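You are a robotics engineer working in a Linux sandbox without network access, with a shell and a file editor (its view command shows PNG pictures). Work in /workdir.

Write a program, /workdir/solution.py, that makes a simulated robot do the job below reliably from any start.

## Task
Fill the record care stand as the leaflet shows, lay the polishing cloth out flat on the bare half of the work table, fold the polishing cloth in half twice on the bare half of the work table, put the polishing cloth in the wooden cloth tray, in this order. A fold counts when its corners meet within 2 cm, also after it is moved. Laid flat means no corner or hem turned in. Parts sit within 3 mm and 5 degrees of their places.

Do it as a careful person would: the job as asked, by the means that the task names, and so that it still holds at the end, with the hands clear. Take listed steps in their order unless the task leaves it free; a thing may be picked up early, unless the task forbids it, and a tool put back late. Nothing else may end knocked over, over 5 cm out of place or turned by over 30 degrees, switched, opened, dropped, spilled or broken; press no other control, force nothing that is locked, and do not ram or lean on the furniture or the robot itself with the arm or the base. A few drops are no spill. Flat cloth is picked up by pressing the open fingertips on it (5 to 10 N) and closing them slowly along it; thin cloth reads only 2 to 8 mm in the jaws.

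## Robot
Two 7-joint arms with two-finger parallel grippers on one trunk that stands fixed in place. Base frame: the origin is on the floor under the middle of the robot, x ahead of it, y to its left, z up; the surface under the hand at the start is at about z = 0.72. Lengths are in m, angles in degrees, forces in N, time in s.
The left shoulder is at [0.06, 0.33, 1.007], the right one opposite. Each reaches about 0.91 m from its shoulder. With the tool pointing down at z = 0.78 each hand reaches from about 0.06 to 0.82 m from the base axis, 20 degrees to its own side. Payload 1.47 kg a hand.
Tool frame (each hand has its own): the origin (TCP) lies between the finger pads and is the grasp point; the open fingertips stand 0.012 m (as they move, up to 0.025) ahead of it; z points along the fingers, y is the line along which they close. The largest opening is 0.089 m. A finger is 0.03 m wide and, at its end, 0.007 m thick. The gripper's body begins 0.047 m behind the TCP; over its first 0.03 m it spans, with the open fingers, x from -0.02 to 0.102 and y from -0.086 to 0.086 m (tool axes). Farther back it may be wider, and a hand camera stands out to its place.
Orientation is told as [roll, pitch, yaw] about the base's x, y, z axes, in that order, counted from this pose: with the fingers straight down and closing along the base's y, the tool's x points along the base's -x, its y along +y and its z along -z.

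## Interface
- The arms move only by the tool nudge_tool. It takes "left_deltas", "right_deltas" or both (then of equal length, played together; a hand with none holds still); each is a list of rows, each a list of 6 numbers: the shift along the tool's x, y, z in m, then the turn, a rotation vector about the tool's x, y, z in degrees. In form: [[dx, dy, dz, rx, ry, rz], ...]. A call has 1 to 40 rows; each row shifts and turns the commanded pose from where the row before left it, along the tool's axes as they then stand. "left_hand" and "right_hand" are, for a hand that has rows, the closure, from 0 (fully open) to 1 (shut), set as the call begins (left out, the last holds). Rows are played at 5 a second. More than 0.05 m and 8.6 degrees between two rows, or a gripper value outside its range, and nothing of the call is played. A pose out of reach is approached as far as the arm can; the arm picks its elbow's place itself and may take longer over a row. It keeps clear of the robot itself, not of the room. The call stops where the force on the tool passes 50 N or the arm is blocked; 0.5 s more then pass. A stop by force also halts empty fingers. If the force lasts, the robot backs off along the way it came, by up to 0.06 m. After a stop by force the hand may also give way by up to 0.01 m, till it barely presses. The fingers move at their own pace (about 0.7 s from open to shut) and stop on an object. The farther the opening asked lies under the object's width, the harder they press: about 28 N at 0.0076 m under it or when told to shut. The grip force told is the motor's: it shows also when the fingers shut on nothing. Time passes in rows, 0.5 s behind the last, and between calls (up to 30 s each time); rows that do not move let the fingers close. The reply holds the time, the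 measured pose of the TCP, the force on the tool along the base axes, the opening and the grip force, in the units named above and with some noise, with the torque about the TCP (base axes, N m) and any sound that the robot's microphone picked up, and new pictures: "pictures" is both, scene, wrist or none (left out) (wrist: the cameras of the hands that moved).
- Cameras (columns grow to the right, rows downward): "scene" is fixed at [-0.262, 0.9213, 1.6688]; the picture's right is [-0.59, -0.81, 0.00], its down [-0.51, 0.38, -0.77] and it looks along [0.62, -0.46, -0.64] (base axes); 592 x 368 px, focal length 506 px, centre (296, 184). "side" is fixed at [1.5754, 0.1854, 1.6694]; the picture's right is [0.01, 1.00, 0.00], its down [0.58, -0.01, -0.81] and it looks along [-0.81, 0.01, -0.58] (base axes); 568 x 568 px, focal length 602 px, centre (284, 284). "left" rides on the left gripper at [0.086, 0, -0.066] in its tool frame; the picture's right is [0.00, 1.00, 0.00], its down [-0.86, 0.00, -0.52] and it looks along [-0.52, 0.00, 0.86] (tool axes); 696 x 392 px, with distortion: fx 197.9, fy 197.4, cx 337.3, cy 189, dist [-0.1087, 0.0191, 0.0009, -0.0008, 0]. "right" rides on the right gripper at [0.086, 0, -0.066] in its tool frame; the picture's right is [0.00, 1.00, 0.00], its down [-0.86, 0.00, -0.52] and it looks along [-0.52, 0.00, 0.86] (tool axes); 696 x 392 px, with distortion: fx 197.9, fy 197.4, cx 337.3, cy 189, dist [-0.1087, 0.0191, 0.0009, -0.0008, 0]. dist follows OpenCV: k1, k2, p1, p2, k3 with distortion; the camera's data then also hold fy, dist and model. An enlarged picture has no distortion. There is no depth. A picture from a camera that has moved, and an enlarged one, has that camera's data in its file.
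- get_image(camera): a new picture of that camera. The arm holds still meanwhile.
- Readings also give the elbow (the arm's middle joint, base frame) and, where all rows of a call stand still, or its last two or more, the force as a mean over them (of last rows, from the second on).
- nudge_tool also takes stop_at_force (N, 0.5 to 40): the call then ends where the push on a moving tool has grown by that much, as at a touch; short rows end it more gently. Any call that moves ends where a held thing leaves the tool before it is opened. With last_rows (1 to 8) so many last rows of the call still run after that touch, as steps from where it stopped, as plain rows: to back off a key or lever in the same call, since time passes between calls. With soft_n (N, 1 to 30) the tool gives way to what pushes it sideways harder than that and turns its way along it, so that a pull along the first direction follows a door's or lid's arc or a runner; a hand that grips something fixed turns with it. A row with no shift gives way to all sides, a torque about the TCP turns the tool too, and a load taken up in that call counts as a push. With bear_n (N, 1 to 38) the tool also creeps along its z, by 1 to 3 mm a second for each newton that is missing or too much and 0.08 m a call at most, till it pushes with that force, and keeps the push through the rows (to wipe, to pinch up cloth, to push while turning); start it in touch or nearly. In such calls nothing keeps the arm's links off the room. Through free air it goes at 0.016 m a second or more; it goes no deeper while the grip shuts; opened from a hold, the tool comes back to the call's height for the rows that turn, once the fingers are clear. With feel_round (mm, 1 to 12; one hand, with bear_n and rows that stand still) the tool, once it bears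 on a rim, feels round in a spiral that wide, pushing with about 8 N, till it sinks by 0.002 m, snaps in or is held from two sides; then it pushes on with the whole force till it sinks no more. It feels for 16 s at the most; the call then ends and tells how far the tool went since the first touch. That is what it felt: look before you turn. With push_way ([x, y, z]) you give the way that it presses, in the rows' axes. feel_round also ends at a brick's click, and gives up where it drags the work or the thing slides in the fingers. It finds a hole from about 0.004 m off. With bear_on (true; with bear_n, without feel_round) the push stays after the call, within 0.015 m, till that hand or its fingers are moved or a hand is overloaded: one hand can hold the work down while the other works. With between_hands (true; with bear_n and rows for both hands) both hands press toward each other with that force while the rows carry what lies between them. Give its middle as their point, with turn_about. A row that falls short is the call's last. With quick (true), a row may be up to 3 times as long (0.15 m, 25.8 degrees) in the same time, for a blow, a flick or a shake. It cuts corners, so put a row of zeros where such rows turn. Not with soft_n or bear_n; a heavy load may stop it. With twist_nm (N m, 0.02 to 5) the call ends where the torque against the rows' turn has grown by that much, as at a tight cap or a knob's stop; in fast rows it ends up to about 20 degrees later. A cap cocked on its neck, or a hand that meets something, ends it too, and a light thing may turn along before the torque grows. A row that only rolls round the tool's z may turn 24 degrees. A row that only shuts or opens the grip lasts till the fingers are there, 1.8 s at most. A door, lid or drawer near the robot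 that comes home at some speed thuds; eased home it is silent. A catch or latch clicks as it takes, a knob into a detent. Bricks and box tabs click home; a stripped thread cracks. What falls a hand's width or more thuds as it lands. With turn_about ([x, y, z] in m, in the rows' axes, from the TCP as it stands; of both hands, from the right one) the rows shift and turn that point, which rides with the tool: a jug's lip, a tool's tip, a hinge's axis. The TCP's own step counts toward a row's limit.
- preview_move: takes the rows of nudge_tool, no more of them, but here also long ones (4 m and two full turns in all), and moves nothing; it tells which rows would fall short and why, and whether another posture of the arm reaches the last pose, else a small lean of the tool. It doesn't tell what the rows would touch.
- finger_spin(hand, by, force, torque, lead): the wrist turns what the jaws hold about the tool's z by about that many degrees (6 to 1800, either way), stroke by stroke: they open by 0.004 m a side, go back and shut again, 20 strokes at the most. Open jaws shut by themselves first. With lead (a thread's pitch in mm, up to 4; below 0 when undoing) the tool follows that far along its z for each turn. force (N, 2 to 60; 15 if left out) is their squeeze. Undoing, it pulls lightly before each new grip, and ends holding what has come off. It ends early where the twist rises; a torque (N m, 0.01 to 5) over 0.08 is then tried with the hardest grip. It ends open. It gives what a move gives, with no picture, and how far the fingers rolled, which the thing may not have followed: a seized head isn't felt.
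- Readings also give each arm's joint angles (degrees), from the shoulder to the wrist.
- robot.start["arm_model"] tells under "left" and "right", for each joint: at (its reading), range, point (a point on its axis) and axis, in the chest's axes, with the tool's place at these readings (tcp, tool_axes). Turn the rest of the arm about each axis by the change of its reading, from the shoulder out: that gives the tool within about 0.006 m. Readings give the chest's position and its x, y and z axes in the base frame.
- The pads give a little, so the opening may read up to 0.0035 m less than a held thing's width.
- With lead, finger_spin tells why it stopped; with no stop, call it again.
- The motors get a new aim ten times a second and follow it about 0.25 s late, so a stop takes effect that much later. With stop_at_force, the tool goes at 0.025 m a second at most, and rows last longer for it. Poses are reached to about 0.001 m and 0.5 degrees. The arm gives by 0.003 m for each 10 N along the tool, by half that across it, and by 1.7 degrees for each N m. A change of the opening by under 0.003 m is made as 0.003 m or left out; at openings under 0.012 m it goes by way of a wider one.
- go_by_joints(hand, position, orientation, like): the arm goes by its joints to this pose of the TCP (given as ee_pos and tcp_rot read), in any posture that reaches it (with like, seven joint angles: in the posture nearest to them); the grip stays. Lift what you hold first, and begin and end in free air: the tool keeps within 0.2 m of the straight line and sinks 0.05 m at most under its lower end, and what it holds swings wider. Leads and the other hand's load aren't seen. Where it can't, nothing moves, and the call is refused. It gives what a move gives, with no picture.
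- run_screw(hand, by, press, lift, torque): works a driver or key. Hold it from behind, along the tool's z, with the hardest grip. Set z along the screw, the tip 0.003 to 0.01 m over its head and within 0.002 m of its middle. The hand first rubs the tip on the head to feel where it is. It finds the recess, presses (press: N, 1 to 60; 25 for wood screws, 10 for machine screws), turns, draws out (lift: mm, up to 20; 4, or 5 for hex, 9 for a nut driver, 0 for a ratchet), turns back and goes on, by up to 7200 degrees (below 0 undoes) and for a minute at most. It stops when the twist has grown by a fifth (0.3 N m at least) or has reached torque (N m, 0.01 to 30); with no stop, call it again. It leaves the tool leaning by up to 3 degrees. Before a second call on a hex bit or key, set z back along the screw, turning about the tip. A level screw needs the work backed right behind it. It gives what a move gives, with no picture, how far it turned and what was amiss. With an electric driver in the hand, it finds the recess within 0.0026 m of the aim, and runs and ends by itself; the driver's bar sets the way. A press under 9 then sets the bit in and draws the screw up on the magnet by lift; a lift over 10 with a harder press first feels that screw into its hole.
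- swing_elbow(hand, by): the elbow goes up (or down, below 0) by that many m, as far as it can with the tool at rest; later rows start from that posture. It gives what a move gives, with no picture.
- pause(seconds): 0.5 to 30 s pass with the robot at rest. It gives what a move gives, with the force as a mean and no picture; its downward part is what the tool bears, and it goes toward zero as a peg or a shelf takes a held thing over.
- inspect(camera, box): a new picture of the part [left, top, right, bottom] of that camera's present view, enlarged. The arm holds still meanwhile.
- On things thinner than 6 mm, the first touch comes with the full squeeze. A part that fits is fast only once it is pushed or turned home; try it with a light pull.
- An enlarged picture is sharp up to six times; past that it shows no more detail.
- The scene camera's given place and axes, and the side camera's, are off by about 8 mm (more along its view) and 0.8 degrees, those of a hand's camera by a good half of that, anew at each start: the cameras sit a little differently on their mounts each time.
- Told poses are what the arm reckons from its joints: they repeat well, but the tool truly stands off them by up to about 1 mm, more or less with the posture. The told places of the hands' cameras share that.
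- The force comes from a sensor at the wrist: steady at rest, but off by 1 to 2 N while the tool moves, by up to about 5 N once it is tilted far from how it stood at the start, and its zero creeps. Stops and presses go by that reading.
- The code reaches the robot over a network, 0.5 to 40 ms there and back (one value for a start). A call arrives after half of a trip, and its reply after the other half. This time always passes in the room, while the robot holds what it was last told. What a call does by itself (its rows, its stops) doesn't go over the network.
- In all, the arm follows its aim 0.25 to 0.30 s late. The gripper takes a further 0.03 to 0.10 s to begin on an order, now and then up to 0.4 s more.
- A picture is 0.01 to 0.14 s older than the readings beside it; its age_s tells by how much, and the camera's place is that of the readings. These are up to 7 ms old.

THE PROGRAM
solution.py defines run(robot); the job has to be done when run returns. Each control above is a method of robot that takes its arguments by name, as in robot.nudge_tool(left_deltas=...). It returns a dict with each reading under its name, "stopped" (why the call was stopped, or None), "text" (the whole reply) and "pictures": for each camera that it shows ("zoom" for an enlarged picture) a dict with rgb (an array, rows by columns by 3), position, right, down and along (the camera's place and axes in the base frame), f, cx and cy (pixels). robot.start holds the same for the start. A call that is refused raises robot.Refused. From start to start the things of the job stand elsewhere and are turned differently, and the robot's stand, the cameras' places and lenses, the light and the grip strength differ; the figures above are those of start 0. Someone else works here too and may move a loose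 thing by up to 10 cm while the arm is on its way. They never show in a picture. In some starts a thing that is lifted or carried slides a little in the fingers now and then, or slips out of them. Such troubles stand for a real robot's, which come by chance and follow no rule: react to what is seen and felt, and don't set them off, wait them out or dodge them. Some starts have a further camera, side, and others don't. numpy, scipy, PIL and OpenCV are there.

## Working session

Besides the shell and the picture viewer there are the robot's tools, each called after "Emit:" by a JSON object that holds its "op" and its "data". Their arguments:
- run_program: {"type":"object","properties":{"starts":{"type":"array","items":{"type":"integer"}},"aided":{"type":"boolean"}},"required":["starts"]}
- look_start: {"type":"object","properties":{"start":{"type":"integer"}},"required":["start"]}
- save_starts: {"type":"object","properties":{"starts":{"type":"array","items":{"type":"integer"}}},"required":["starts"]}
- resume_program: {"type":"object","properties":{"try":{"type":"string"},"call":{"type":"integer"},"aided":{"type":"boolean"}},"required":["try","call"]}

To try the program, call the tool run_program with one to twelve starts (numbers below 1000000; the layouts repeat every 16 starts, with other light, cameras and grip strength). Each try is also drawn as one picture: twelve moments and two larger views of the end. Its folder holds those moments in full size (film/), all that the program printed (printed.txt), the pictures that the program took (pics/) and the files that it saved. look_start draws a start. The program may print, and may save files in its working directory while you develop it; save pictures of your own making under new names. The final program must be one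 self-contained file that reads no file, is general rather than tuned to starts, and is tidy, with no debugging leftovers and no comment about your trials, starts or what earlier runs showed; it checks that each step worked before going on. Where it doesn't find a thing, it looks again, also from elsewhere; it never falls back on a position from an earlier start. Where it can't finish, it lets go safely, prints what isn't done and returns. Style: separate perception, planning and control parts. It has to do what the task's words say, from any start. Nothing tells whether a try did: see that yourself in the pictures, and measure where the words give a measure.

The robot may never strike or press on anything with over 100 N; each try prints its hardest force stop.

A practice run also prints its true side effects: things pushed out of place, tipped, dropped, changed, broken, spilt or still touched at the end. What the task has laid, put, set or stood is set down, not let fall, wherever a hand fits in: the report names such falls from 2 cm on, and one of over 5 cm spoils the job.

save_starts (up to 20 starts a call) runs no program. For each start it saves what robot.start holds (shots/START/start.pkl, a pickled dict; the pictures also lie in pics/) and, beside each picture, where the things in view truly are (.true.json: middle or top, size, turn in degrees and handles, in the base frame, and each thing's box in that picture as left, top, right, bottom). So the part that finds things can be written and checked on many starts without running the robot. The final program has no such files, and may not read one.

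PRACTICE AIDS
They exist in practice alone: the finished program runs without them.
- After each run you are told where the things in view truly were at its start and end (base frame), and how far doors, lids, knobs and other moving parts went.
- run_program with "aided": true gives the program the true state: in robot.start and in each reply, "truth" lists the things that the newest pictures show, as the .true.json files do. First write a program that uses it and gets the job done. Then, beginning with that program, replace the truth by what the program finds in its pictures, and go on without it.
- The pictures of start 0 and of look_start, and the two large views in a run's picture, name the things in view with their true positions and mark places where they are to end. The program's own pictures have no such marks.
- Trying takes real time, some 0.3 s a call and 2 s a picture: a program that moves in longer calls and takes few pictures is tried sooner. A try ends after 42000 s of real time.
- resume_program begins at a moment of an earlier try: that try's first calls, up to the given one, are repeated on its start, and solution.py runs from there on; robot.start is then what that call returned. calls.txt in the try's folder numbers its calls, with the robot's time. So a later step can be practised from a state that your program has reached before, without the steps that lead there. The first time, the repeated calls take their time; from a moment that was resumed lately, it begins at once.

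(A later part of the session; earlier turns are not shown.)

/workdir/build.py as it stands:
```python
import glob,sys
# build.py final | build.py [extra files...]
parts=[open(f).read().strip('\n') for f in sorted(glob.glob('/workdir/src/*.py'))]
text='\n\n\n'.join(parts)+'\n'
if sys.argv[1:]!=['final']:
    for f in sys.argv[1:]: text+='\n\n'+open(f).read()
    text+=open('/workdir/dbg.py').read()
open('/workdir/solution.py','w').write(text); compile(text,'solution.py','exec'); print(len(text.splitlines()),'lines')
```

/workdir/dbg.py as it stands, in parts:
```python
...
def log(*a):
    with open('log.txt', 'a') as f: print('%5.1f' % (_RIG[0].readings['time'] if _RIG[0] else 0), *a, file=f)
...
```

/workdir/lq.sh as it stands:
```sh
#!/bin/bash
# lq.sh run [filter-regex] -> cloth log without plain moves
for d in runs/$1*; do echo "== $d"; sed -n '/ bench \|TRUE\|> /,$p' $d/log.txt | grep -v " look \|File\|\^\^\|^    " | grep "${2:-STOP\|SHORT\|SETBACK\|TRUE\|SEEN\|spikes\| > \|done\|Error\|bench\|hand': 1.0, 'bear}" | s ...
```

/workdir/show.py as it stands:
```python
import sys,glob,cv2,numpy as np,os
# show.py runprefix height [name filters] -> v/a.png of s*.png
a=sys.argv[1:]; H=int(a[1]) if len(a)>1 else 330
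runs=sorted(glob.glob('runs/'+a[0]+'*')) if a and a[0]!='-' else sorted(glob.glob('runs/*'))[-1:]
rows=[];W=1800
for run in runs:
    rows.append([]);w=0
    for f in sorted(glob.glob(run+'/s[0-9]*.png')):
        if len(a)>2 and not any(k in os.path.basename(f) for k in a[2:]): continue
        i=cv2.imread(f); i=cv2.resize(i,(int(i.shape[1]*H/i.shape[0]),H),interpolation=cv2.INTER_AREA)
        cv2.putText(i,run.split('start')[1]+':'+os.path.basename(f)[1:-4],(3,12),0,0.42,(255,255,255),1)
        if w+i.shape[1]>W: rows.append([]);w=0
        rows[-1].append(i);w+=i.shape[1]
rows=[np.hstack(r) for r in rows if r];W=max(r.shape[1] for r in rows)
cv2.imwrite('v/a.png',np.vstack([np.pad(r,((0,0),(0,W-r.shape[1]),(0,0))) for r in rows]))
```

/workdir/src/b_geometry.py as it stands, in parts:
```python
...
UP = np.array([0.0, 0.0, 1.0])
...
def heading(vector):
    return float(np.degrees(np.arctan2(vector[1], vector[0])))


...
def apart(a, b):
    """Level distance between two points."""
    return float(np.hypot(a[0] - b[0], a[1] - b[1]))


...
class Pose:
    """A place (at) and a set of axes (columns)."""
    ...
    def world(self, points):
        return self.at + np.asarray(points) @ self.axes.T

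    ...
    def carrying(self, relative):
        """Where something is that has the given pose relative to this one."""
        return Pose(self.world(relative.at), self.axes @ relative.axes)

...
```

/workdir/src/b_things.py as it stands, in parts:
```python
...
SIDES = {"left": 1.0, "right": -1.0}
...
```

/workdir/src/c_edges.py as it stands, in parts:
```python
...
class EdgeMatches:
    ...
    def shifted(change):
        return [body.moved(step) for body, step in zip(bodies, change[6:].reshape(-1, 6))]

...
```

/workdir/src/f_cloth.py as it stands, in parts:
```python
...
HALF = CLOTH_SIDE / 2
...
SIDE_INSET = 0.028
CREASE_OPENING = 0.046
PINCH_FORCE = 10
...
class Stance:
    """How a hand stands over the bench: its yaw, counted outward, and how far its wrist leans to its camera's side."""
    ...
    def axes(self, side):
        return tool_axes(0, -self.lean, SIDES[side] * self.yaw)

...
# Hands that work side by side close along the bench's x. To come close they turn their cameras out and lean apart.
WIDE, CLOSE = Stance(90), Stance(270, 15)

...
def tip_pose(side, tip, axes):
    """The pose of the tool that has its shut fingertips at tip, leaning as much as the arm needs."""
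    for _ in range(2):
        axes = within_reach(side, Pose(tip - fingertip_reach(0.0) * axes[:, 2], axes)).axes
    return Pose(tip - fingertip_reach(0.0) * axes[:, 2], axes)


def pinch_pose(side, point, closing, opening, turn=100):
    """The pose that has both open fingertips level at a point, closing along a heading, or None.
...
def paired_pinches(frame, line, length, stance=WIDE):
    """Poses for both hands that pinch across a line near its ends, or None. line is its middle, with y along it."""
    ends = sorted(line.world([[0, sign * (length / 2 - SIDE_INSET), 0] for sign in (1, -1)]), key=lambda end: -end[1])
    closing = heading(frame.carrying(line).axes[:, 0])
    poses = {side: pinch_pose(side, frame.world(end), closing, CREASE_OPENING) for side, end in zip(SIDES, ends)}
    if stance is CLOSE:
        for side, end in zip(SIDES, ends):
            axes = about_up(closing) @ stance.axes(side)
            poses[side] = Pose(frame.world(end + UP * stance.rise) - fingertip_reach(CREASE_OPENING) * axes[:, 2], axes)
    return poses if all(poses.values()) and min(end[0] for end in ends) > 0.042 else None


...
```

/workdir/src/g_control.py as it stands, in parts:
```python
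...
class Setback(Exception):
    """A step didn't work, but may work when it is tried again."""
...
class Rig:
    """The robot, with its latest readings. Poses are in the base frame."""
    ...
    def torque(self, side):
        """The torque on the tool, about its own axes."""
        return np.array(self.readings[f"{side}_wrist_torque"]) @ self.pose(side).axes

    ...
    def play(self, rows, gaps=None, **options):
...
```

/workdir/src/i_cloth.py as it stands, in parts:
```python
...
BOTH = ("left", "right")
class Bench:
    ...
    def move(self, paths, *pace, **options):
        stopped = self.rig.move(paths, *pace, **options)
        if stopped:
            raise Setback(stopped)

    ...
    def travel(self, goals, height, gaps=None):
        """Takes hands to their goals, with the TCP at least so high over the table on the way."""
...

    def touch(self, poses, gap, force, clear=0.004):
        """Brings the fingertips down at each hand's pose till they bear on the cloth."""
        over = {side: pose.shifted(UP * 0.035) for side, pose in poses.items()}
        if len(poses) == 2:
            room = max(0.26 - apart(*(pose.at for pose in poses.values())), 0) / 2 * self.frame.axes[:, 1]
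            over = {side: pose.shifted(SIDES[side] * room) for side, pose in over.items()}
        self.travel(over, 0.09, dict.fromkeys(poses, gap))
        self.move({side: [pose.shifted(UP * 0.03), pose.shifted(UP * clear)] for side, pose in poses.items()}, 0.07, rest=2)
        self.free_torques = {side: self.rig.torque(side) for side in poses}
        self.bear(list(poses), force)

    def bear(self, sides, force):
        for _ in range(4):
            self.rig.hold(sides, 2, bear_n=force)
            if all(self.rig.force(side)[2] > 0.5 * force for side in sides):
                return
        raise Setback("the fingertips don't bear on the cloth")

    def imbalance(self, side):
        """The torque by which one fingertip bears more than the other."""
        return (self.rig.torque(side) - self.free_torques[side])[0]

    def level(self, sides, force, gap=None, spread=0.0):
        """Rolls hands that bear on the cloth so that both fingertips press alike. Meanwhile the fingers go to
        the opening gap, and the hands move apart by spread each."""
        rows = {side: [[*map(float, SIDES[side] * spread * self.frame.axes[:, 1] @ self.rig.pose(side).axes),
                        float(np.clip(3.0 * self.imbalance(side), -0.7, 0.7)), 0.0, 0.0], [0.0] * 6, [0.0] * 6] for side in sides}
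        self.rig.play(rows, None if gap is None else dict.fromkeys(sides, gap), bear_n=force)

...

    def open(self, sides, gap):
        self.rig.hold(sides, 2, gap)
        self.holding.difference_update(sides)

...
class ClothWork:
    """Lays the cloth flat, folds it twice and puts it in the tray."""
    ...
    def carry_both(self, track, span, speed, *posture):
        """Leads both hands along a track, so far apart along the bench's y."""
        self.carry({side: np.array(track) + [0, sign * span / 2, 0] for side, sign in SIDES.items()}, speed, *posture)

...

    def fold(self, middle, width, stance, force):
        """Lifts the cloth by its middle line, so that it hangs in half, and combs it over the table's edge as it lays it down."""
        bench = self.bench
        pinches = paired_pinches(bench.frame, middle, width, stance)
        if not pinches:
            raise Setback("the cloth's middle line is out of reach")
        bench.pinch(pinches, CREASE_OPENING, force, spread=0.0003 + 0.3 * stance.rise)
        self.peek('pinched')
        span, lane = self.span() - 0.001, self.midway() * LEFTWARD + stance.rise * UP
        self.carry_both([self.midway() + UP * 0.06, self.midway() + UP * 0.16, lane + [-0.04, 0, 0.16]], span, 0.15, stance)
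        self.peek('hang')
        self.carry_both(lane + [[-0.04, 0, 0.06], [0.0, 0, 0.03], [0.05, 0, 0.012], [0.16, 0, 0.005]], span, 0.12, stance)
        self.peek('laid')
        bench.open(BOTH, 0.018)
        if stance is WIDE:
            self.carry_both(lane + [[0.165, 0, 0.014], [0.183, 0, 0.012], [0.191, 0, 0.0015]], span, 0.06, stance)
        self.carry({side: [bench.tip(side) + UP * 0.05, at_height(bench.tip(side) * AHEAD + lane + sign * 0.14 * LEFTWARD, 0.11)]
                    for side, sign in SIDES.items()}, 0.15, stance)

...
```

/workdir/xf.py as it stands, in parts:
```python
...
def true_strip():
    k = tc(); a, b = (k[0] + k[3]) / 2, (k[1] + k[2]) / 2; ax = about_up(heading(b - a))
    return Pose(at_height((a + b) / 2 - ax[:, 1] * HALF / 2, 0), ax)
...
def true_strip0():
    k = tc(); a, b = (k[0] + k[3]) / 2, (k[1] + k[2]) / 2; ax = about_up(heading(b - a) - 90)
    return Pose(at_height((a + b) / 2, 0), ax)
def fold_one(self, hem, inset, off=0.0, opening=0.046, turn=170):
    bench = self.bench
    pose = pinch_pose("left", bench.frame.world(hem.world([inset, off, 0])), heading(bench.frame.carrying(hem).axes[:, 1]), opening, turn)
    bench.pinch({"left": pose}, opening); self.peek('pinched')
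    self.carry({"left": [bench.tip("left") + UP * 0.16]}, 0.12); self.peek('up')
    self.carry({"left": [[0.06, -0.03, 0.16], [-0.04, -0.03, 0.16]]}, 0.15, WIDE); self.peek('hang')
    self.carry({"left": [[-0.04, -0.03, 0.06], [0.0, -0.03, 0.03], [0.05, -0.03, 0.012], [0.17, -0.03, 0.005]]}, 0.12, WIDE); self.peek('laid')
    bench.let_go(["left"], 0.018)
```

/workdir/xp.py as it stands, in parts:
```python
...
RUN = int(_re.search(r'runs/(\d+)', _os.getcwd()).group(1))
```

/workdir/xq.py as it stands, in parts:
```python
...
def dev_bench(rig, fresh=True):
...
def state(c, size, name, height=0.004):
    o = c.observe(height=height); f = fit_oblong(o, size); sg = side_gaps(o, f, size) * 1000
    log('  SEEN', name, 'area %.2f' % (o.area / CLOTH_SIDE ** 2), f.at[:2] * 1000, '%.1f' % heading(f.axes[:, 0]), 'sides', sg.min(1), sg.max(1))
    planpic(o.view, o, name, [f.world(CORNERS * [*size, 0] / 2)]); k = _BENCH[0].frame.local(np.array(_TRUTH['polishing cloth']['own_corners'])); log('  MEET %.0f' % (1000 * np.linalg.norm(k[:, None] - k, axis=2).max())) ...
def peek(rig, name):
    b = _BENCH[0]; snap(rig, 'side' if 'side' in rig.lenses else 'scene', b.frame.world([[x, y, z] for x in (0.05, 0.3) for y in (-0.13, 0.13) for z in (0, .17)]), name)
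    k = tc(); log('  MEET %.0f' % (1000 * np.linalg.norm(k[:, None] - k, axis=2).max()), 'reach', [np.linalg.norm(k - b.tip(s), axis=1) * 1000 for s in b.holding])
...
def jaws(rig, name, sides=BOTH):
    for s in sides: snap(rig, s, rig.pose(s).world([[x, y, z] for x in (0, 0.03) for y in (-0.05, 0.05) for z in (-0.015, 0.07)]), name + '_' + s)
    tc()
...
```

View /workdir/v/a.png

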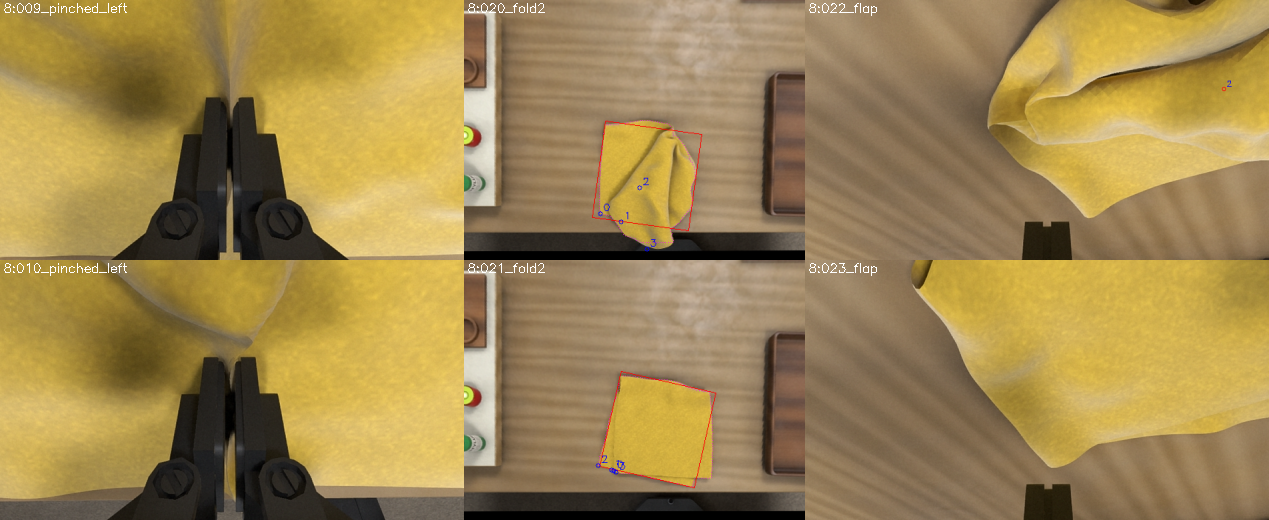

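```bash
cd /workdir && sed -i 's/def fold_one(self, hem, inset, off=0.0, opening=0.046, turn=170):/def fold_one(self, hem, inset, off=0.0, opening=0.046, turn=170, force=20):/; s/bench.pinch({"left": pose}, opening); self.peek/bench.pinch({"left": pose}, opening, force); self.peek/' xf.py && cat > e1.py <<'E'
def run(robot):
    rig = Rig(robot); b = dev_bench(rig, False)
    c = ClothWork(rig, b)
    off = {59: 0, 60: 0.004}[RUN]
    c.peek('start')
    fold_one(c, true_strip0(), 0.078, off)
    state(c, (HALF, HALF), 'packet', 0.007)
    if RUN == 59:
        G = lambda st, span: {s: tip_pose(s, b.frame.world([0.17, k * span / 2, 0.1]), b.frame.axes @ st.axes(s)) for s, k in SIDES.items()}
        b.travel(G(Stance(270, 0), 0.3), 0.1, dict.fromkeys(BOTH, 0.046))
        for lean in (0, 4, 8):
            for span in (0.17, 0.12):
                rig.move({s: [g] for s, g in G(Stance(270, lean), span).items()}, 0.06)
                log('  SPAN', lean, span, '%.0f' % (c.span() * 1000), _LAST[0][:150].replace('\n', ' '))
E
python build.py xp.py xq.py xf.py e1.py
```

```text
2069 lines
```

Emit:
{"op": "resume_program", "data": {"try": "045_start8", "call": 102, "aided": true}}

```text
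start 8: the program ran to its end; ended at 271 s after 28 calls; force stops 0; side effects: none; picture: runs/059_start8/film.png
truly, at the start (base frame, m): record wash bottle middle [0.53, 0.565, 0.8], turned -90.0 degrees; stylus fluid vial middle [0.45, 0.385, 0.78], turned -90.0 degrees; record weight middle [0.525, 0.48, 0.766], turned -90.0 degrees; single adaptor middle [0.448, 0.446, 0.754], turned -90.0 degrees; velvet record brush middle [0.447, 0.546, 0.763], turned -86.0 degrees; bubble level middle [0.52, 0.395, 0.757], turned -90.0 degrees; polishing cloth middle [0.554, 0.185, 0.742], its own corners [[0.574, 0.163, 0.721], [0.636, 0.118, 0.725], [0.55, 0.224, 0.721], [0.448, 0.206, 0.721]], 21% lying open; bare half of the work table top [0.65, 0.41, 0.72], turned -90.0 degrees; tray top [0.509, -0.18, 0.725], turned -92.0 degrees; wooden cloth tray middle [0.509, -0.18, 0.731], turned -92.0 degrees; cream care board middle [0.565, 0.48, 0.734], turned -90.0 degrees
truly, at the end (base frame, m): record wash bottle middle [0.53, 0.565, 0.8], turned -90.0 degrees; stylus fluid vial middle [0.45, 0.385, 0.78], turned -90.0 degrees; record weight middle [0.525, 0.48, 0.766], turned -90.0 degrees; single adaptor middle [0.448, 0.446, 0.754], turned -90.0 degrees; velvet record brush middle [0.447, 0.546, 0.763], turned -86.0 degrees; bubble level middle [0.52, 0.395, 0.757], turned -90.0 degrees; polishing cloth middle [0.44, 0.107, 0.724], its own corners [[0.398, 0.197, 0.722], [0.395, 0.178, 0.722], [0.345, 0.093, 0.657], [0.317, 0.036, 0.698]], 32% lying open; bare half of the work table top [0.65, 0.41, 0.72], turned -90.0 degrees; tray top [0.509, -0.18, 0.725], turned -92.0 degrees; wooden cloth tray middle [0.509, -0.18, 0.731], turned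 -92.0 degrees; cream care board middle [0.565, 0.48, 0.734], turned -90.0 degrees; record care stand middle [0.65, 0.48, 0.76], turned -90.0 degrees; leaflet middle [0.884, 0.372, 0.853], turned -76.0 degrees; pin badge middle [0.748, -0.259, 0.727], turned -97.0 degrees; badge press plunger middle [0.92, -0.09, 0.857], slid to -0.0 (shut 0.0, open 0.031); badge die slide middle [0.909, -0.09, 0.742], slid to 0.0 (shut 0.0, open 0.1)
truly, parts that move: badge die slide slides from 0 (shut) to 100 (open) mm: 0 at the start, 0 to 0 on the way, 0 at the end; badge press plunger slides from 0 (shut) to 31 (open) mm: -0 at the start, -0 to -0 on the way, -0 at the end
```

Emit:
{"op": "resume_program", "data": {"try": "045_start8", "call": 102, "aided": true}}

```text
start 8: the program ran to its end; ended at 250 s after 21 calls; force stops 0; side effects: none; picture: runs/060_start8/film.png
truly, at the start (base frame, m): record wash bottle middle [0.53, 0.565, 0.8], turned -90.0 degrees; stylus fluid vial middle [0.45, 0.385, 0.78], turned -90.0 degrees; record weight middle [0.525, 0.48, 0.766], turned -90.0 degrees; single adaptor middle [0.448, 0.446, 0.754], turned -90.0 degrees; velvet record brush middle [0.447, 0.546, 0.763], turned -86.0 degrees; bubble level middle [0.52, 0.395, 0.757], turned -90.0 degrees; polishing cloth middle [0.554, 0.185, 0.742], its own corners [[0.574, 0.163, 0.721], [0.636, 0.118, 0.725], [0.55, 0.224, 0.721], [0.448, 0.206, 0.721]], 21% lying open; bare half of the work table top [0.65, 0.41, 0.72], turned -90.0 degrees; tray top [0.509, -0.18, 0.725], turned -92.0 degrees; wooden cloth tray middle [0.509, -0.18, 0.731], turned -92.0 degrees; cream care board middle [0.565, 0.48, 0.734], turned -90.0 degrees
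truly, at the end (base frame, m): record wash bottle middle [0.53, 0.565, 0.8], turned -90.0 degrees; stylus fluid vial middle [0.45, 0.385, 0.78], turned -90.0 degrees; record weight middle [0.525, 0.48, 0.766], turned -90.0 degrees; single adaptor middle [0.448, 0.446, 0.754], turned -90.0 degrees; velvet record brush middle [0.447, 0.546, 0.763], turned -86.0 degrees; bubble level middle [0.52, 0.395, 0.757], turned -90.0 degrees; polishing cloth middle [0.474, 0.122, 0.723], its own corners [[0.4, 0.197, 0.727], [0.398, 0.192, 0.721], [0.398, 0.193, 0.722], [0.398, 0.195, 0.723]], 25% lying open; bare half of the work table top [0.65, 0.41, 0.72], turned -90.0 degrees; tray top [0.509, -0.18, 0.725], turned -92.0 degrees; wooden cloth tray middle [0.509, -0.18, 0.731], turned -92.0 degrees
truly, parts that move: badge die slide slides from 0 (shut) to 100 (open) mm: 0 at the start, 0 to 0 on the way, 0 at the end; badge press plunger slides from 0 (shut) to 31 (open) mm: -0 at the start, -0 to -0 on the way, -0 at the end
```

```bash
cd /workdir; for r in 059 060; do ./lq.sh $r "MEET\|TRUE\|SPAN\|SEEN\|STOP\|Error\|done\|LEVEL" 170; done; python show.py 0[56][09] 260
```

```text
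== runs/059_start8
215.6 TRUE [[20, -155, 6], [19, 158, 2], [18, 159, 1], [18, -155, 1]] open 0.51 top 6 sides [ 5.4 313 1.7 314 ]
215.6 MEET 314 reach []
215.6 TRUE [[20, -155, 6], [19, 158, 2], [18, 159, 1], [18, -155, 1]] open 0.51 top 6 sides [ 5.4 313 1.7 314 ]
225.9 LEVEL l 131 gap 47.6
227.0 LEVEL l 61 gap 39.2
228.2 LEVEL l -209 gap 30.0
229.3 LEVEL l -119 gap 20.9
230.5 LEVEL l -10 gap 4.1
230.5 TRUE [[24, -138, 6], [31, 140, 2], [31, 153, 1], [22, -142, 2]] open 0.46 top 29 sides [ 6 278.1 13 295.2]
233.3 TRUE [[29, -15, 8], [40, 15, 4], [88, 85, 1], [74, -70, 9]] open 0.17 top 168 sides [ 71.1 32.2 84.9 155.8]
233.3 MEET 156 reach [[158.3, 157.4, 171.1, 159.2])]
237.9 TRUE [[-34, 29, 14], [-23, 25, 13], [25, 4, 1], [4, -115, 7]] open 0.14 top 177 sides [149.1 11.7 53.7 121 ]
237.9 MEET 149 reach [[157.1, 157.5, 174.9, 180.7])]
242.1 TRUE [[29, 47, 2], [25, 31, 1], [-28, -55, -62], [-48, -116, -22]] open 0.3 top 41 sides [181.9 16.5 119.1 75.6]
242.1 MEET 182 reach [[161.6, 158.2, 210.9, 236 ])]
249.9 SEEN packet area 0.30 [100.3 -25.4] -1.0 sides [-38.8 -20.2 -3 -3 ] [ 4.1 25.1 16.3 2.4]
249.9 TRUE [[28, 50, 2], [25, 31, 2], [-25, -54, -63], [-53, -111, -22]] open 0.32 top 37 sides [181.8 19.2 118.1 75.6]
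249.9 MEET 182
261.3 SPAN 0 0.17 171 time: 261.3 left_ee_pos: [0.5401, 0.2315, 0.8448] left_tcp_rot: [-0.3, -0.2, -90.4] left_wrist_force: [0.1, 0.4, 0.3] left_mean force: [0.09, 0.37, 
263.2 SPAN 0 0.12 119 time: 263.2 left_ee_pos: [0.5401, 0.2061, 0.8445] left_tcp_rot: [0.3, 0.1, -90.3] left_wrist_force: [0.1, 0.1, 0.4] left_mean force: [0.01, 0.04, 0.
265.2 SPAN 4 0.17 171 time: 265.2 left_ee_pos: [0.5403, 0.2332, 0.8439] left_tcp_rot: [0.1, -4.1, -89.9] left_wrist_force: [-0.2, 0.2, 0.5] left_mean force: [-0.06, 0.18,
267.2 SPAN 4 0.12 120 time: 267.2 left_ee_pos: [0.5403, 0.2083, 0.8442] left_tcp_rot: [0.0, -4.1, -90.4] left_wrist_force: [0.2, 0.5, 0.3] left_mean force: [0.06, 0.31, 0
269.1 SPAN 8 0.17 171 time: 269.1 left_ee_pos: [0.5403, 0.2349, 0.8447] left_tcp_rot: [-0.1, -7.7, -90.0] left_wrist_force: [0.0, 0.1, 0.1] left_mean force: [-0.05, 0.07,
271.1 SPAN 8 0.12 119 time: 271.1 left_ee_pos: [0.5404, 0.2094, 0.8438] left_tcp_rot: [0.3, -8.3, -90.0] left_wrist_force: [0.2, 0.3, 0.2] left_mean force: [0.14, 0.34, 0
271.1 done real 274
== runs/060_start8
215.6 TRUE [[20, -155, 6], [19, 158, 2], [18, 159, 1], [18, -155, 1]] open 0.51 top 6 sides [ 5.4 313 1.7 314 ]
215.6 MEET 314 reach []
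215.6 TRUE [[20, -155, 6], [19, 158, 2], [18, 159, 1], [18, -155, 1]] open 0.51 top 6 sides [ 5.4 313 1.7 314 ]
225.9 LEVEL l 120 gap 48.0
227.0 LEVEL l 130 gap 39.6
228.2 LEVEL l -51 gap 30.8
229.3 LEVEL l -190 gap 21.1
231.0 LEVEL l -71 gap 3.2
231.0 TRUE [[24, -138, 7], [23, 138, 2], [23, 140, 1], [22, -139, 2]] open 0.45 top 27 sides [ 5.5 276 2.2 279 ]
233.8 TRUE [[35, -10, 9], [28, 9, 7], [38, 3, 1], [35, -11, 4]] open 0.07 top 165 sides [ 5.1 20.3 13.1 14.6]
233.8 MEET 21 reach [[155.3, 159.5, 160.7, 159.9])]
238.4 TRUE [[-50, 30, 16], [-30, 34, 13], [-37, 17, 7], [-53, 27, 12]] open 0.07 top 176 sides [ 5.8 20.6 19.3 19.5]
238.4 MEET 24 reach [[155.8, 160.1, 159.6, 158.6])]
242.6 TRUE [[30, 50, 8], [28, 45, 1], [28, 46, 2], [28, 48, 4]] open 0.24 top 22 sides [4.9 8.8 1.4 2.8]
242.6 MEET 9 reach [[162 , 161.3, 161.8, 162.7])]
250.5 SEEN packet area 0.25 [105.4 -27.6] 0.2 sides [-2.3 -3.9 -2.4 -3 ] [-0.5 1.9 -0.6 0.6]
250.5 TRUE [[30, 50, 7], [28, 45, 1], [28, 46, 2], [28, 48, 3]] open 0.25 top 15 sides [4.9 8.1 1.4 2.2]
250.5 MEET 8
250.5 done real 272
```

```bash
cd /workdir && python - <<'E'
p='src/i_cloth.py'; s=open(p).read()
old=s[s.index('    def touch(self'):s.index('    def bear(self')]
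new='''    def hover(self, poses, gap, clear=0.004):
        """Brings the fingertips down to just over each hand's pose."""
        over = {side: pose.shifted(UP * 0.035) for side, pose in poses.items()}
        if len(poses) == 2:
            room = max(0.26 - apart(*(pose.at for pose in poses.values())), 0) / 2 * self.frame.axes[:, 1]
            over = {side: pose.shifted(SIDES[side] * room) for side, pose in over.items()}
        self.travel(over, 0.09, dict.fromkeys(poses, gap))
        self.move({side: [pose.shifted(UP * 0.03), pose.shifted(UP * clear)] for side, pose in poses.items()}, 0.07, rest=2)
        self.free_torques = {side: self.rig.torque(side) for side in poses}

    def touch(self, poses, gap, force, clear=0.004):
        """Brings the fingertips down at each hand's pose till they bear on the cloth."""
        self.hover(poses, gap, clear)
        self.bear(list(poses), force)

'''
s=s.replace(old,new)
old=s[s.index('    def level(self'):s.index('    def open(self')]
new='''    def level(self, sides, force, gap=None):
        """Rolls hands that bear on the cloth so that both fingertips press alike, while the fingers go to the opening gap."""
        rows = {side: [[0.0, 0.0, 0.0, float(np.clip(3.0 * self.imbalance(side), -0.7, 0.7)), 0.0, 0.0], [0.0] * 6, [0.0] * 6] for side in sides}
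        self.rig.play(rows, None if gap is None else dict.fromkeys(sides, gap), bear_n=force)

    def bear_evenly(self, sides, force):
        self.bear(sides, force)
        for _ in range(3):
            if max(abs(self.imbalance(side)) / self.rig.gap(side) for side in sides) < 0.15 * force:
                break
            self.level(sides, force)

    def pinch(self, poses, opening, force=PINCH_FORCE, clear=0.004, first=None):
        """Presses the open fingertips on the cloth and shuts them along it. One hand may go first to raise a ridge."""
        sides, gaps = list(poses), [*np.arange(opening - 0.008, 0.02, -0.008), 0.0]
        self.hover(poses, opening, clear)
        self.holding.update(sides)
        if first:
            self.bear_evenly([first], force)
            self.level([first], force, gaps[0])
        self.bear_evenly(sides, force)
        for gap in gaps:
            self.level(sides, force, gap)
        if min(self.rig.gap(side) for side in sides) < 0.0013:
            raise Setback("the fingers have shut on nothing")

'''
s=s.replace(old,new)
s=s.replace('''    def fold(self, middle, width, stance, force):''','''    def fold(self, middle, width, stance, force, first=None):''')
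s=s.replace('''bench.pinch(pinches, CREASE_OPENING, force, spread=0.0003 + 0.3 * stance.rise)''','''bench.pinch(pinches, CREASE_OPENING, force, first=first)''')
s=s.replace('''        if stance is WIDE:
            self.carry_both(lane + [[0.165''','''        if True:
            self.carry_both(lane + [[0.165''')
open(p,'w').write(s)
p='src/f_cloth.py'; s=open(p).read()
s=s.replace('Stance(270, 15)','Stance(270, 0)')
s=s.replace('''    ends = sorted(line.world([[0, sign * (length / 2 - SIDE_INSET), 0]''','''    ends = sorted(line.world([[0, sign * max(length / 2 - SIDE_INSET, 0.058), 0]''')
open(p,'w').write(s)
E
cat > e1.py <<'E'
def run(robot):
    rig = Rig(robot); b = dev_bench(rig, False)
    c = ClothWork(rig, b)
    off = {61: 0, 62: -0.004, 63: 0, 64: -0.004}[RUN]
    c.peek('start')
    if RUN < 63:
        c.fold(true_strip().carrying(Pose([off, 0, 0])), HALF, CLOSE, 10, 'right')
    else:
        hem = true_strip0()
        pose = pinch_pose("left", b.frame.world(hem.world([0.135, off, 0])), heading(b.frame.carrying(hem).axes[:, 1]), 0.046, 170)
        b.hover({'left': pose}, 0.046); b.bear_evenly(['left'], 10); b.level(['left'], 10, 0.038); jaws(rig, 'pre', ['left'])
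        rig.move({'left': [rig.pose('left').shifted(UP * 0.02)]}, 0.1)
        fold_one(c, hem, 0.078, off, force=10)
    state(c, (HALF, HALF), 'packet', 0.007)
E
python build.py xp.py xq.py xf.py e1.py
```

```text
2077 lines
```

Emit:
{"op": "resume_program", "data": {"try": "047_start8", "call": 110, "aided": true}}

```text
start 8: the program ran to its end; ended at 288 s after 24 calls; force stops 0; side effects: none; picture: runs/061_start8/film.png
truly, at the start (base frame, m): record wash bottle middle [0.53, 0.565, 0.8], turned -90.0 degrees; stylus fluid vial middle [0.45, 0.385, 0.78], turned -90.0 degrees; record weight middle [0.525, 0.48, 0.766], turned -90.0 degrees; single adaptor middle [0.448, 0.446, 0.754], turned -90.0 degrees; velvet record brush middle [0.447, 0.546, 0.763], turned -86.0 degrees; bubble level middle [0.52, 0.395, 0.757], turned -90.0 degrees; polishing cloth middle [0.554, 0.185, 0.742], its own corners [[0.574, 0.163, 0.721], [0.636, 0.118, 0.725], [0.55, 0.224, 0.721], [0.448, 0.206, 0.721]], 21% lying open; bare half of the work table top [0.65, 0.41, 0.72], turned -90.0 degrees; tray top [0.509, -0.18, 0.725], turned -92.0 degrees; wooden cloth tray middle [0.509, -0.18, 0.731], turned -92.0 degrees; cream care board middle [0.565, 0.48, 0.734], turned -90.0 degrees
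truly, at the end (base frame, m): record wash bottle middle [0.53, 0.565, 0.8], turned -90.0 degrees; stylus fluid vial middle [0.45, 0.385, 0.78], turned -90.0 degrees; record weight middle [0.525, 0.48, 0.766], turned -90.0 degrees; single adaptor middle [0.448, 0.446, 0.754], turned -90.0 degrees; velvet record brush middle [0.447, 0.546, 0.763], turned -86.0 degrees; bubble level middle [0.52, 0.395, 0.757], turned -90.0 degrees; polishing cloth middle [0.464, 0.133, 0.722], its own corners [[0.391, 0.203, 0.727], [0.389, 0.206, 0.721], [0.387, 0.208, 0.722], [0.387, 0.203, 0.724]], 26% lying open; bare half of the work table top [0.65, 0.41, 0.72], turned -90.0 degrees; tray top [0.509, -0.18, 0.725], turned -92.0 degrees; wooden cloth tray middle [0.509, -0.18, 0.731], turned -92.0 degrees
truly, parts that move: badge die slide slides from 0 (shut) to 100 (open) mm: 0 at the start, 0 to 0 on the way, 0 at the end; badge press plunger slides from 0 (shut) to 31 (open) mm: -0 at the start, -0 to -0 on the way, -0 at the end
```

Emit:
{"op": "resume_program", "data": {"try": "047_start8", "call": 110, "aided": true}}

```text
start 8: the program ran to its end; ended at 290 s after 26 calls; force stops 0; side effects: none; picture: runs/062_start8/film.png
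truly, at the start (base frame, m): record wash bottle middle [0.53, 0.565, 0.8], turned -90.0 degrees; stylus fluid vial middle [0.45, 0.385, 0.78], turned -90.0 degrees; record weight middle [0.525, 0.48, 0.766], turned -90.0 degrees; single adaptor middle [0.448, 0.446, 0.754], turned -90.0 degrees; velvet record brush middle [0.447, 0.546, 0.763], turned -86.0 degrees; bubble level middle [0.52, 0.395, 0.757], turned -90.0 degrees; polishing cloth middle [0.554, 0.185, 0.742], its own corners [[0.574, 0.163, 0.721], [0.636, 0.118, 0.725], [0.55, 0.224, 0.721], [0.448, 0.206, 0.721]], 21% lying open; bare half of the work table top [0.65, 0.41, 0.72], turned -90.0 degrees; tray top [0.509, -0.18, 0.725], turned -92.0 degrees; wooden cloth tray middle [0.509, -0.18, 0.731], turned -92.0 degrees; cream care board middle [0.565, 0.48, 0.734], turned -90.0 degrees
truly, at the end (base frame, m): record wash bottle middle [0.53, 0.565, 0.8], turned -90.0 degrees; stylus fluid vial middle [0.45, 0.385, 0.78], turned -90.0 degrees; record weight middle [0.525, 0.48, 0.766], turned -90.0 degrees; single adaptor middle [0.448, 0.446, 0.754], turned -90.0 degrees; velvet record brush middle [0.447, 0.546, 0.763], turned -86.0 degrees; bubble level middle [0.52, 0.395, 0.757], turned -90.0 degrees; polishing cloth middle [0.46, 0.13, 0.723], its own corners [[0.388, 0.203, 0.726], [0.387, 0.205, 0.721], [0.386, 0.206, 0.722], [0.371, 0.188, 0.729]], 27% lying open; bare half of the work table top [0.65, 0.41, 0.72], turned -90.0 degrees; tray top [0.509, -0.18, 0.725], turned -92.0 degrees; wooden cloth tray middle [0.509, -0.18, 0.731], turned -92.0 degrees
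truly, parts that move: badge die slide slides from 0 (shut) to 100 (open) mm: 0 at the start, 0 to 0 on the way, 0 at the end; badge press plunger slides from 0 (shut) to 31 (open) mm: -0 at the start, -0 to -0 on the way, -0 at the end
```

Emit:
{"op": "resume_program", "data": {"try": "045_start8", "call": 102, "aided": true}}

```text
start 8: the program ran to its end; ended at 260 s after 28 calls; force stops 0; side effects: none; picture: runs/063_start8/film.png
truly, at the start (base frame, m): record wash bottle middle [0.53, 0.565, 0.8], turned -90.0 degrees; stylus fluid vial middle [0.45, 0.385, 0.78], turned -90.0 degrees; record weight middle [0.525, 0.48, 0.766], turned -90.0 degrees; single adaptor middle [0.448, 0.446, 0.754], turned -90.0 degrees; velvet record brush middle [0.447, 0.546, 0.763], turned -86.0 degrees; bubble level middle [0.52, 0.395, 0.757], turned -90.0 degrees; polishing cloth middle [0.554, 0.185, 0.742], its own corners [[0.574, 0.163, 0.721], [0.636, 0.118, 0.725], [0.55, 0.224, 0.721], [0.448, 0.206, 0.721]], 21% lying open; bare half of the work table top [0.65, 0.41, 0.72], turned -90.0 degrees; tray top [0.509, -0.18, 0.725], turned -92.0 degrees; wooden cloth tray middle [0.509, -0.18, 0.731], turned -92.0 degrees; cream care board middle [0.565, 0.48, 0.734], turned -90.0 degrees
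truly, at the end (base frame, m): record wash bottle middle [0.53, 0.565, 0.8], turned -90.0 degrees; stylus fluid vial middle [0.45, 0.385, 0.78], turned -90.0 degrees; record weight middle [0.525, 0.48, 0.766], turned -90.0 degrees; single adaptor middle [0.448, 0.446, 0.754], turned -90.0 degrees; velvet record brush middle [0.447, 0.546, 0.763], turned -86.0 degrees; bubble level middle [0.52, 0.395, 0.757], turned -90.0 degrees; polishing cloth middle [0.449, 0.113, 0.731], its own corners [[0.406, 0.207, 0.722], [0.39, 0.17, 0.722], [0.447, 0.138, 0.721], [0.344, 0.077, 0.7]], 26% lying open; bare half of the work table top [0.65, 0.41, 0.72], turned -90.0 degrees; tray top [0.509, -0.18, 0.725], turned -92.0 degrees; wooden cloth tray middle [0.509, -0.18, 0.731], turned -92.0 degrees
truly, parts that move: badge die slide slides from 0 (shut) to 100 (open) mm: 0 at the start, 0 to 0 on the way, 0 at the end; badge press plunger slides from 0 (shut) to 31 (open) mm: -0 at the start, -0 to -0 on the way, -0 at the end
```

Emit:
{"op": "resume_program", "data": {"try": "045_start8", "call": 102, "aided": true}}

```text
start 8: the program ran to its end; ended at 258 s after 27 calls; force stops 0; side effects: none; picture: runs/064_start8/film.png
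truly, at the start (base frame, m): record wash bottle middle [0.53, 0.565, 0.8], turned -90.0 degrees; stylus fluid vial middle [0.45, 0.385, 0.78], turned -90.0 degrees; record weight middle [0.525, 0.48, 0.766], turned -90.0 degrees; single adaptor middle [0.448, 0.446, 0.754], turned -90.0 degrees; velvet record brush middle [0.447, 0.546, 0.763], turned -86.0 degrees; bubble level middle [0.52, 0.395, 0.757], turned -90.0 degrees; polishing cloth middle [0.554, 0.185, 0.742], its own corners [[0.574, 0.163, 0.721], [0.636, 0.118, 0.725], [0.55, 0.224, 0.721], [0.448, 0.206, 0.721]], 21% lying open; bare half of the work table top [0.65, 0.41, 0.72], turned -90.0 degrees; tray top [0.509, -0.18, 0.725], turned -92.0 degrees; wooden cloth tray middle [0.509, -0.18, 0.731], turned -92.0 degrees; cream care board middle [0.565, 0.48, 0.734], turned -90.0 degrees
truly, at the end (base frame, m): record wash bottle middle [0.53, 0.565, 0.8], turned -90.0 degrees; stylus fluid vial middle [0.45, 0.385, 0.78], turned -90.0 degrees; record weight middle [0.525, 0.48, 0.766], turned -90.0 degrees; single adaptor middle [0.448, 0.446, 0.754], turned -90.0 degrees; velvet record brush middle [0.447, 0.546, 0.763], turned -86.0 degrees; bubble level middle [0.52, 0.395, 0.757], turned -90.0 degrees; polishing cloth middle [0.438, 0.108, 0.724], its own corners [[0.402, 0.206, 0.723], [0.397, 0.199, 0.722], [0.347, 0.05, 0.659], [0.315, 0.058, 0.71]], 33% lying open; bare half of the work table top [0.65, 0.41, 0.72], turned -90.0 degrees; tray top [0.509, -0.18, 0.725], turned -92.0 degrees; wooden cloth tray middle [0.509, -0.18, 0.731], turned -92.0 degrees
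truly, parts that move: badge die slide slides from 0 (shut) to 100 (open) mm: 0 at the start, 0 to 0 on the way, 0 at the end; badge press plunger slides from 0 (shut) to 31 (open) mm: -0 at the start, -0 to -0 on the way, -0 at the end
```

```bash
cd /workdir; for r in 061 062 063 064; do ./lq.sh $r "MEET\|TRUE.*open 0.4\|SEEN\|STOP\|Error\|done\|LEVEL\|SHORT" 170; done; python show.py 06[1-4] 230
```

```text
== runs/061_start8
234.7 MEET 311 reach []
249.7 LEVEL r -2 gap 46.1
251.0 LEVEL r 137 gap 36.4
253.8 LEVEL l 46 gap 44.8 r -12 gap 36.4
254.9 LEVEL l 38 gap 36.4 r 29 gap 36.4
256.1 LEVEL l 7 gap 26.7 r -101 gap 27.2
257.2 LEVEL l -26 gap 20.4 r 30 gap 19.2
258.4 LEVEL l -11 gap 4.3 r -42 gap 2.8
258.4 TRUE [[39, 51, 7], [317, 68, 2], [318, 69, 1], [39, 53, 2]] open 0.46 top 18 sides [ 5.4 278.5 1.7 279.4]
262.4 MEET 21 reach [[141.4, 142.7, 146.2, 143.1]), [194.2, 189.1, 199.4, 195.5])]
266.4 MEET 7 reach [[144.4, 141.9, 144 , 144.6]), [195.7, 195 , 197.1, 196.4])]
288.2 SEEN packet area 0.25 [ 96.2 -17.3] 2.0 sides [-2.1 -3.1 -2.4 -1.8] [-0.2 2 1.4 0.3]
288.2 MEET 8
288.2 done real 371
== runs/062_start8
234.7 MEET 311 reach []
249.7 LEVEL r -21 gap 44.4
250.8 LEVEL r 110 gap 35.1
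253.4 LEVEL l 146 gap 45.6 r -37 gap 35.1
254.6 LEVEL l 95 gap 45.6 r 12 gap 35.1
255.7 LEVEL l -14 gap 45.6 r -29 gap 34.9
256.9 LEVEL l -35 gap 36.4 r -18 gap 34.9
258.0 LEVEL l -54 gap 26.7 r 3 gap 28.8
259.2 LEVEL l -33 gap 20.4 r -37 gap 18.8
260.3 LEVEL l -1 gap 3.2 r 32 gap 2.8
260.3 TRUE [[42, 53, 6], [316, 66, 2], [318, 67, 1], [40, 53, 2]] open 0.46 top 21 sides [ 4.5 274.3 2.4 278.3]
264.3 MEET 32 reach [[191.2, 188.6, 200 , 196.8]), [139 , 137.9, 144 , 156.7])]
268.3 MEET 25 reach [[193.9, 196.1, 197.5, 197 ]), [142.1, 142.7, 143.8, 156.7])]
290.2 SEEN packet area 0.26 [ 94.2 -18.2] 1.9 sides [-13.6 -2.1 -3 -2.3] [-2.4 1.6 -0.3 1.2]
290.2 MEET 25
290.2 done real 432
== runs/063_start8
215.6 MEET 314 reach []
225.9 LEVEL l 70 gap 37.2
233.7 LEVEL l 80 gap 46.1
234.8 LEVEL l -41 gap 46.1
236.0 LEVEL l -121 gap 36.8
237.7 LEVEL l 50 gap 27.6
238.8 LEVEL l 20 gap 20.4
239.9 LEVEL l 10 gap 2.0
239.9 TRUE [[28, -141, 8], [28, 141, 2], [28, 156, 1], [26, -149, 6]] open 0.46 top 21 sides [ 8.5 282.1 15 305.1]
242.8 MEET 175 reach [[159.4, 159.3, 181.1, 169.5])]
247.4 MEET 150 reach [[160.7, 159.1, 195.8, 232.8])]
251.6 MEET 145 reach [[162 , 159.5, 95.7, 200.4])]
259.6 SEEN packet area 0.25 [ 94.6 -22.1] -7.1 sides [-25.4 -8.1 -9.4 -2 ] [10.2 24 16.3 3.3]
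259.6 MEET 146
259.6 done real 292
== runs/064_start8
215.6 MEET 314 reach []
226.1 LEVEL l 100 gap 37.2
233.9 LEVEL l 30 gap 46.1
235.0 LEVEL l -20 gap 36.8
236.2 LEVEL l 60 gap 29.3
237.3 LEVEL l -60 gap 18.3
238.5 LEVEL l 30 gap 2.0
238.5 TRUE [[28, -141, 7], [28, 141, 2], [28, 153, 1], [26, -151, 7]] open 0.46 top 23 sides [ 10.2 282 12 304.1]
241.3 MEET 181 reach [[159.7, 159.7, 182.8, 171.5])]
245.9 MEET 144 reach [[160.7, 160.1, 186.3, 233.4])]
250.1 MEET 179 reach [[162.9, 163.9, 217.8, 233 ])]
257.9 SEEN packet area 0.30 [ 98.2 -22 ] -4.8 sides [-34.5 -34.1 -4.4 -2.7] [ 2 23.2 18.5 2.5]
257.9 MEET 177
257.9 done real 330
```

View /workdir/v/a.png

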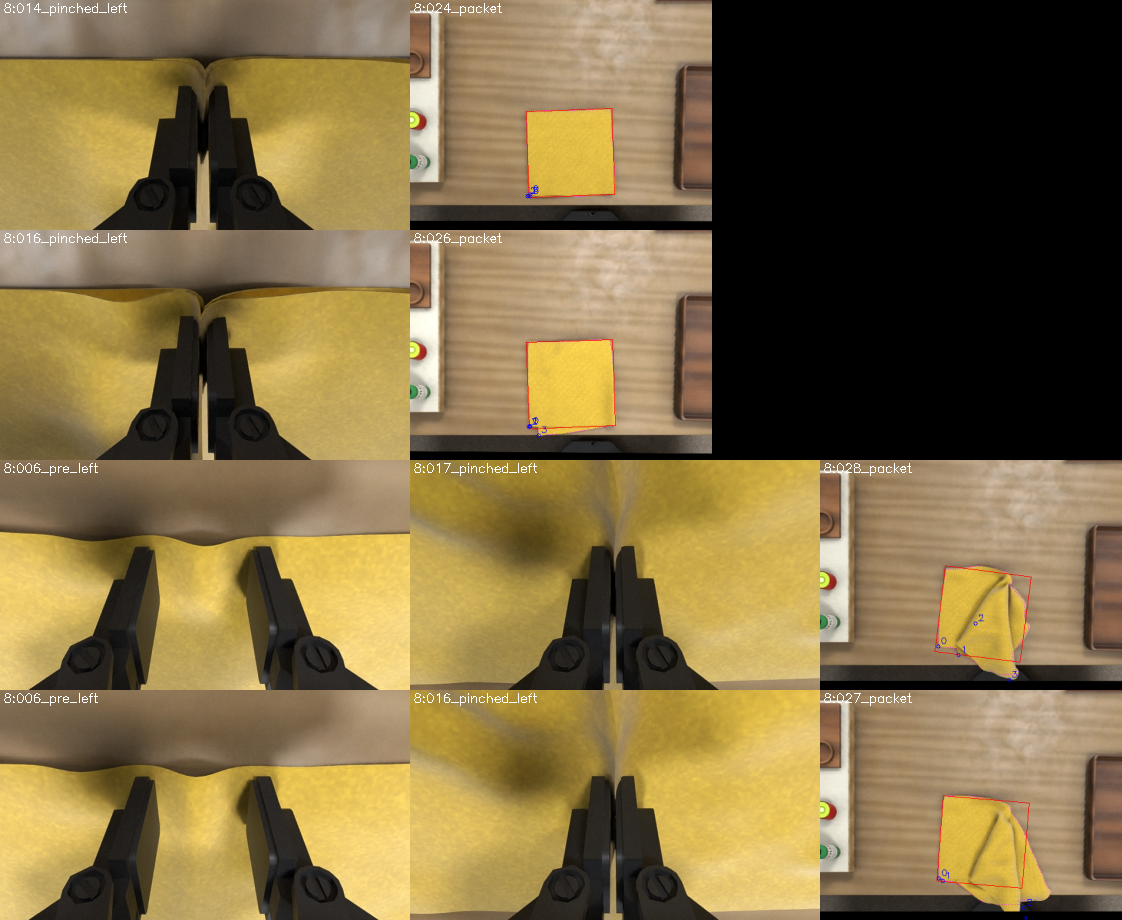

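```bash
cd /workdir && for r in 063 064; do ./lq.sh $r "TRUE" 170 | head -5; done;  ./lq.sh 062 "TRUE" 170
```

```text
== runs/063_start8
215.6 TRUE [[20, -155, 6], [19, 158, 2], [18, 159, 1], [18, -155, 1]] open 0.51 top 6 sides [ 5.4 313 1.7 314 ]
215.6 TRUE [[20, -155, 6], [19, 158, 2], [18, 159, 1], [18, -155, 1]] open 0.51 top 6 sides [ 5.4 313 1.7 314 ]
225.9 TRUE [[23, -153, 6], [25, 156, 2], [25, 157, 1], [22, -153, 2]] open 0.5 top 7 sides [ 4.1 309 1.4 310 ]
239.9 TRUE [[28, -141, 8], [28, 141, 2], [28, 156, 1], [26, -149, 6]] open 0.46 top 21 sides [ 8.5 282.1 15 305.1]
== runs/064_start8
215.6 TRUE [[20, -155, 6], [19, 158, 2], [18, 159, 1], [18, -155, 1]] open 0.51 top 6 sides [ 5.4 313 1.7 314 ]
215.6 TRUE [[20, -155, 6], [19, 158, 2], [18, 159, 1], [18, -155, 1]] open 0.51 top 6 sides [ 5.4 313 1.7 314 ]
226.1 TRUE [[24, -153, 6], [24, 156, 2], [24, 157, 1], [22, -153, 2]] open 0.5 top 8 sides [ 4.5 309 1.4 310 ]
238.5 TRUE [[28, -141, 7], [28, 141, 2], [28, 153, 1], [26, -151, 7]] open 0.46 top 23 sides [ 10.2 282 12 304.1]
== runs/062_start8
234.7 TRUE [[22, 49, 6], [331, 67, 2], [332, 68, 1], [21, 50, 1]] open 0.51 top 7 sides [ 5.2 309.5 1.7 311.5]
234.7 TRUE [[22, 49, 6], [331, 67, 2], [332, 68, 1], [21, 50, 1]] open 0.51 top 7 sides [ 5.2 309.5 1.7 311.5]
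260.3 TRUE [[42, 53, 6], [316, 66, 2], [318, 67, 1], [40, 53, 2]] open 0.46 top 21 sides [ 4.5 274.3 2.4 278.3]
264.3 TRUE [[-58, 59, 19], [-33, 56, 19], [-33, 68, 15], [-49, 46, -1]] open 0.08 top 172 sides [25.5 25.2 12.6 31.6]
268.3 TRUE [[20, 57, 6], [20, 60, 1], [19, 61, 2], [4, 43, 10]] open 0.25 top 22 sides [21.6 5.8 1.7 24.8]
290.2 TRUE [[18, 56, 6], [17, 58, 1], [16, 59, 2], [1, 41, 9]] open 0.27 top 18 sides [22.9 5.5 1.7 24.5]
```

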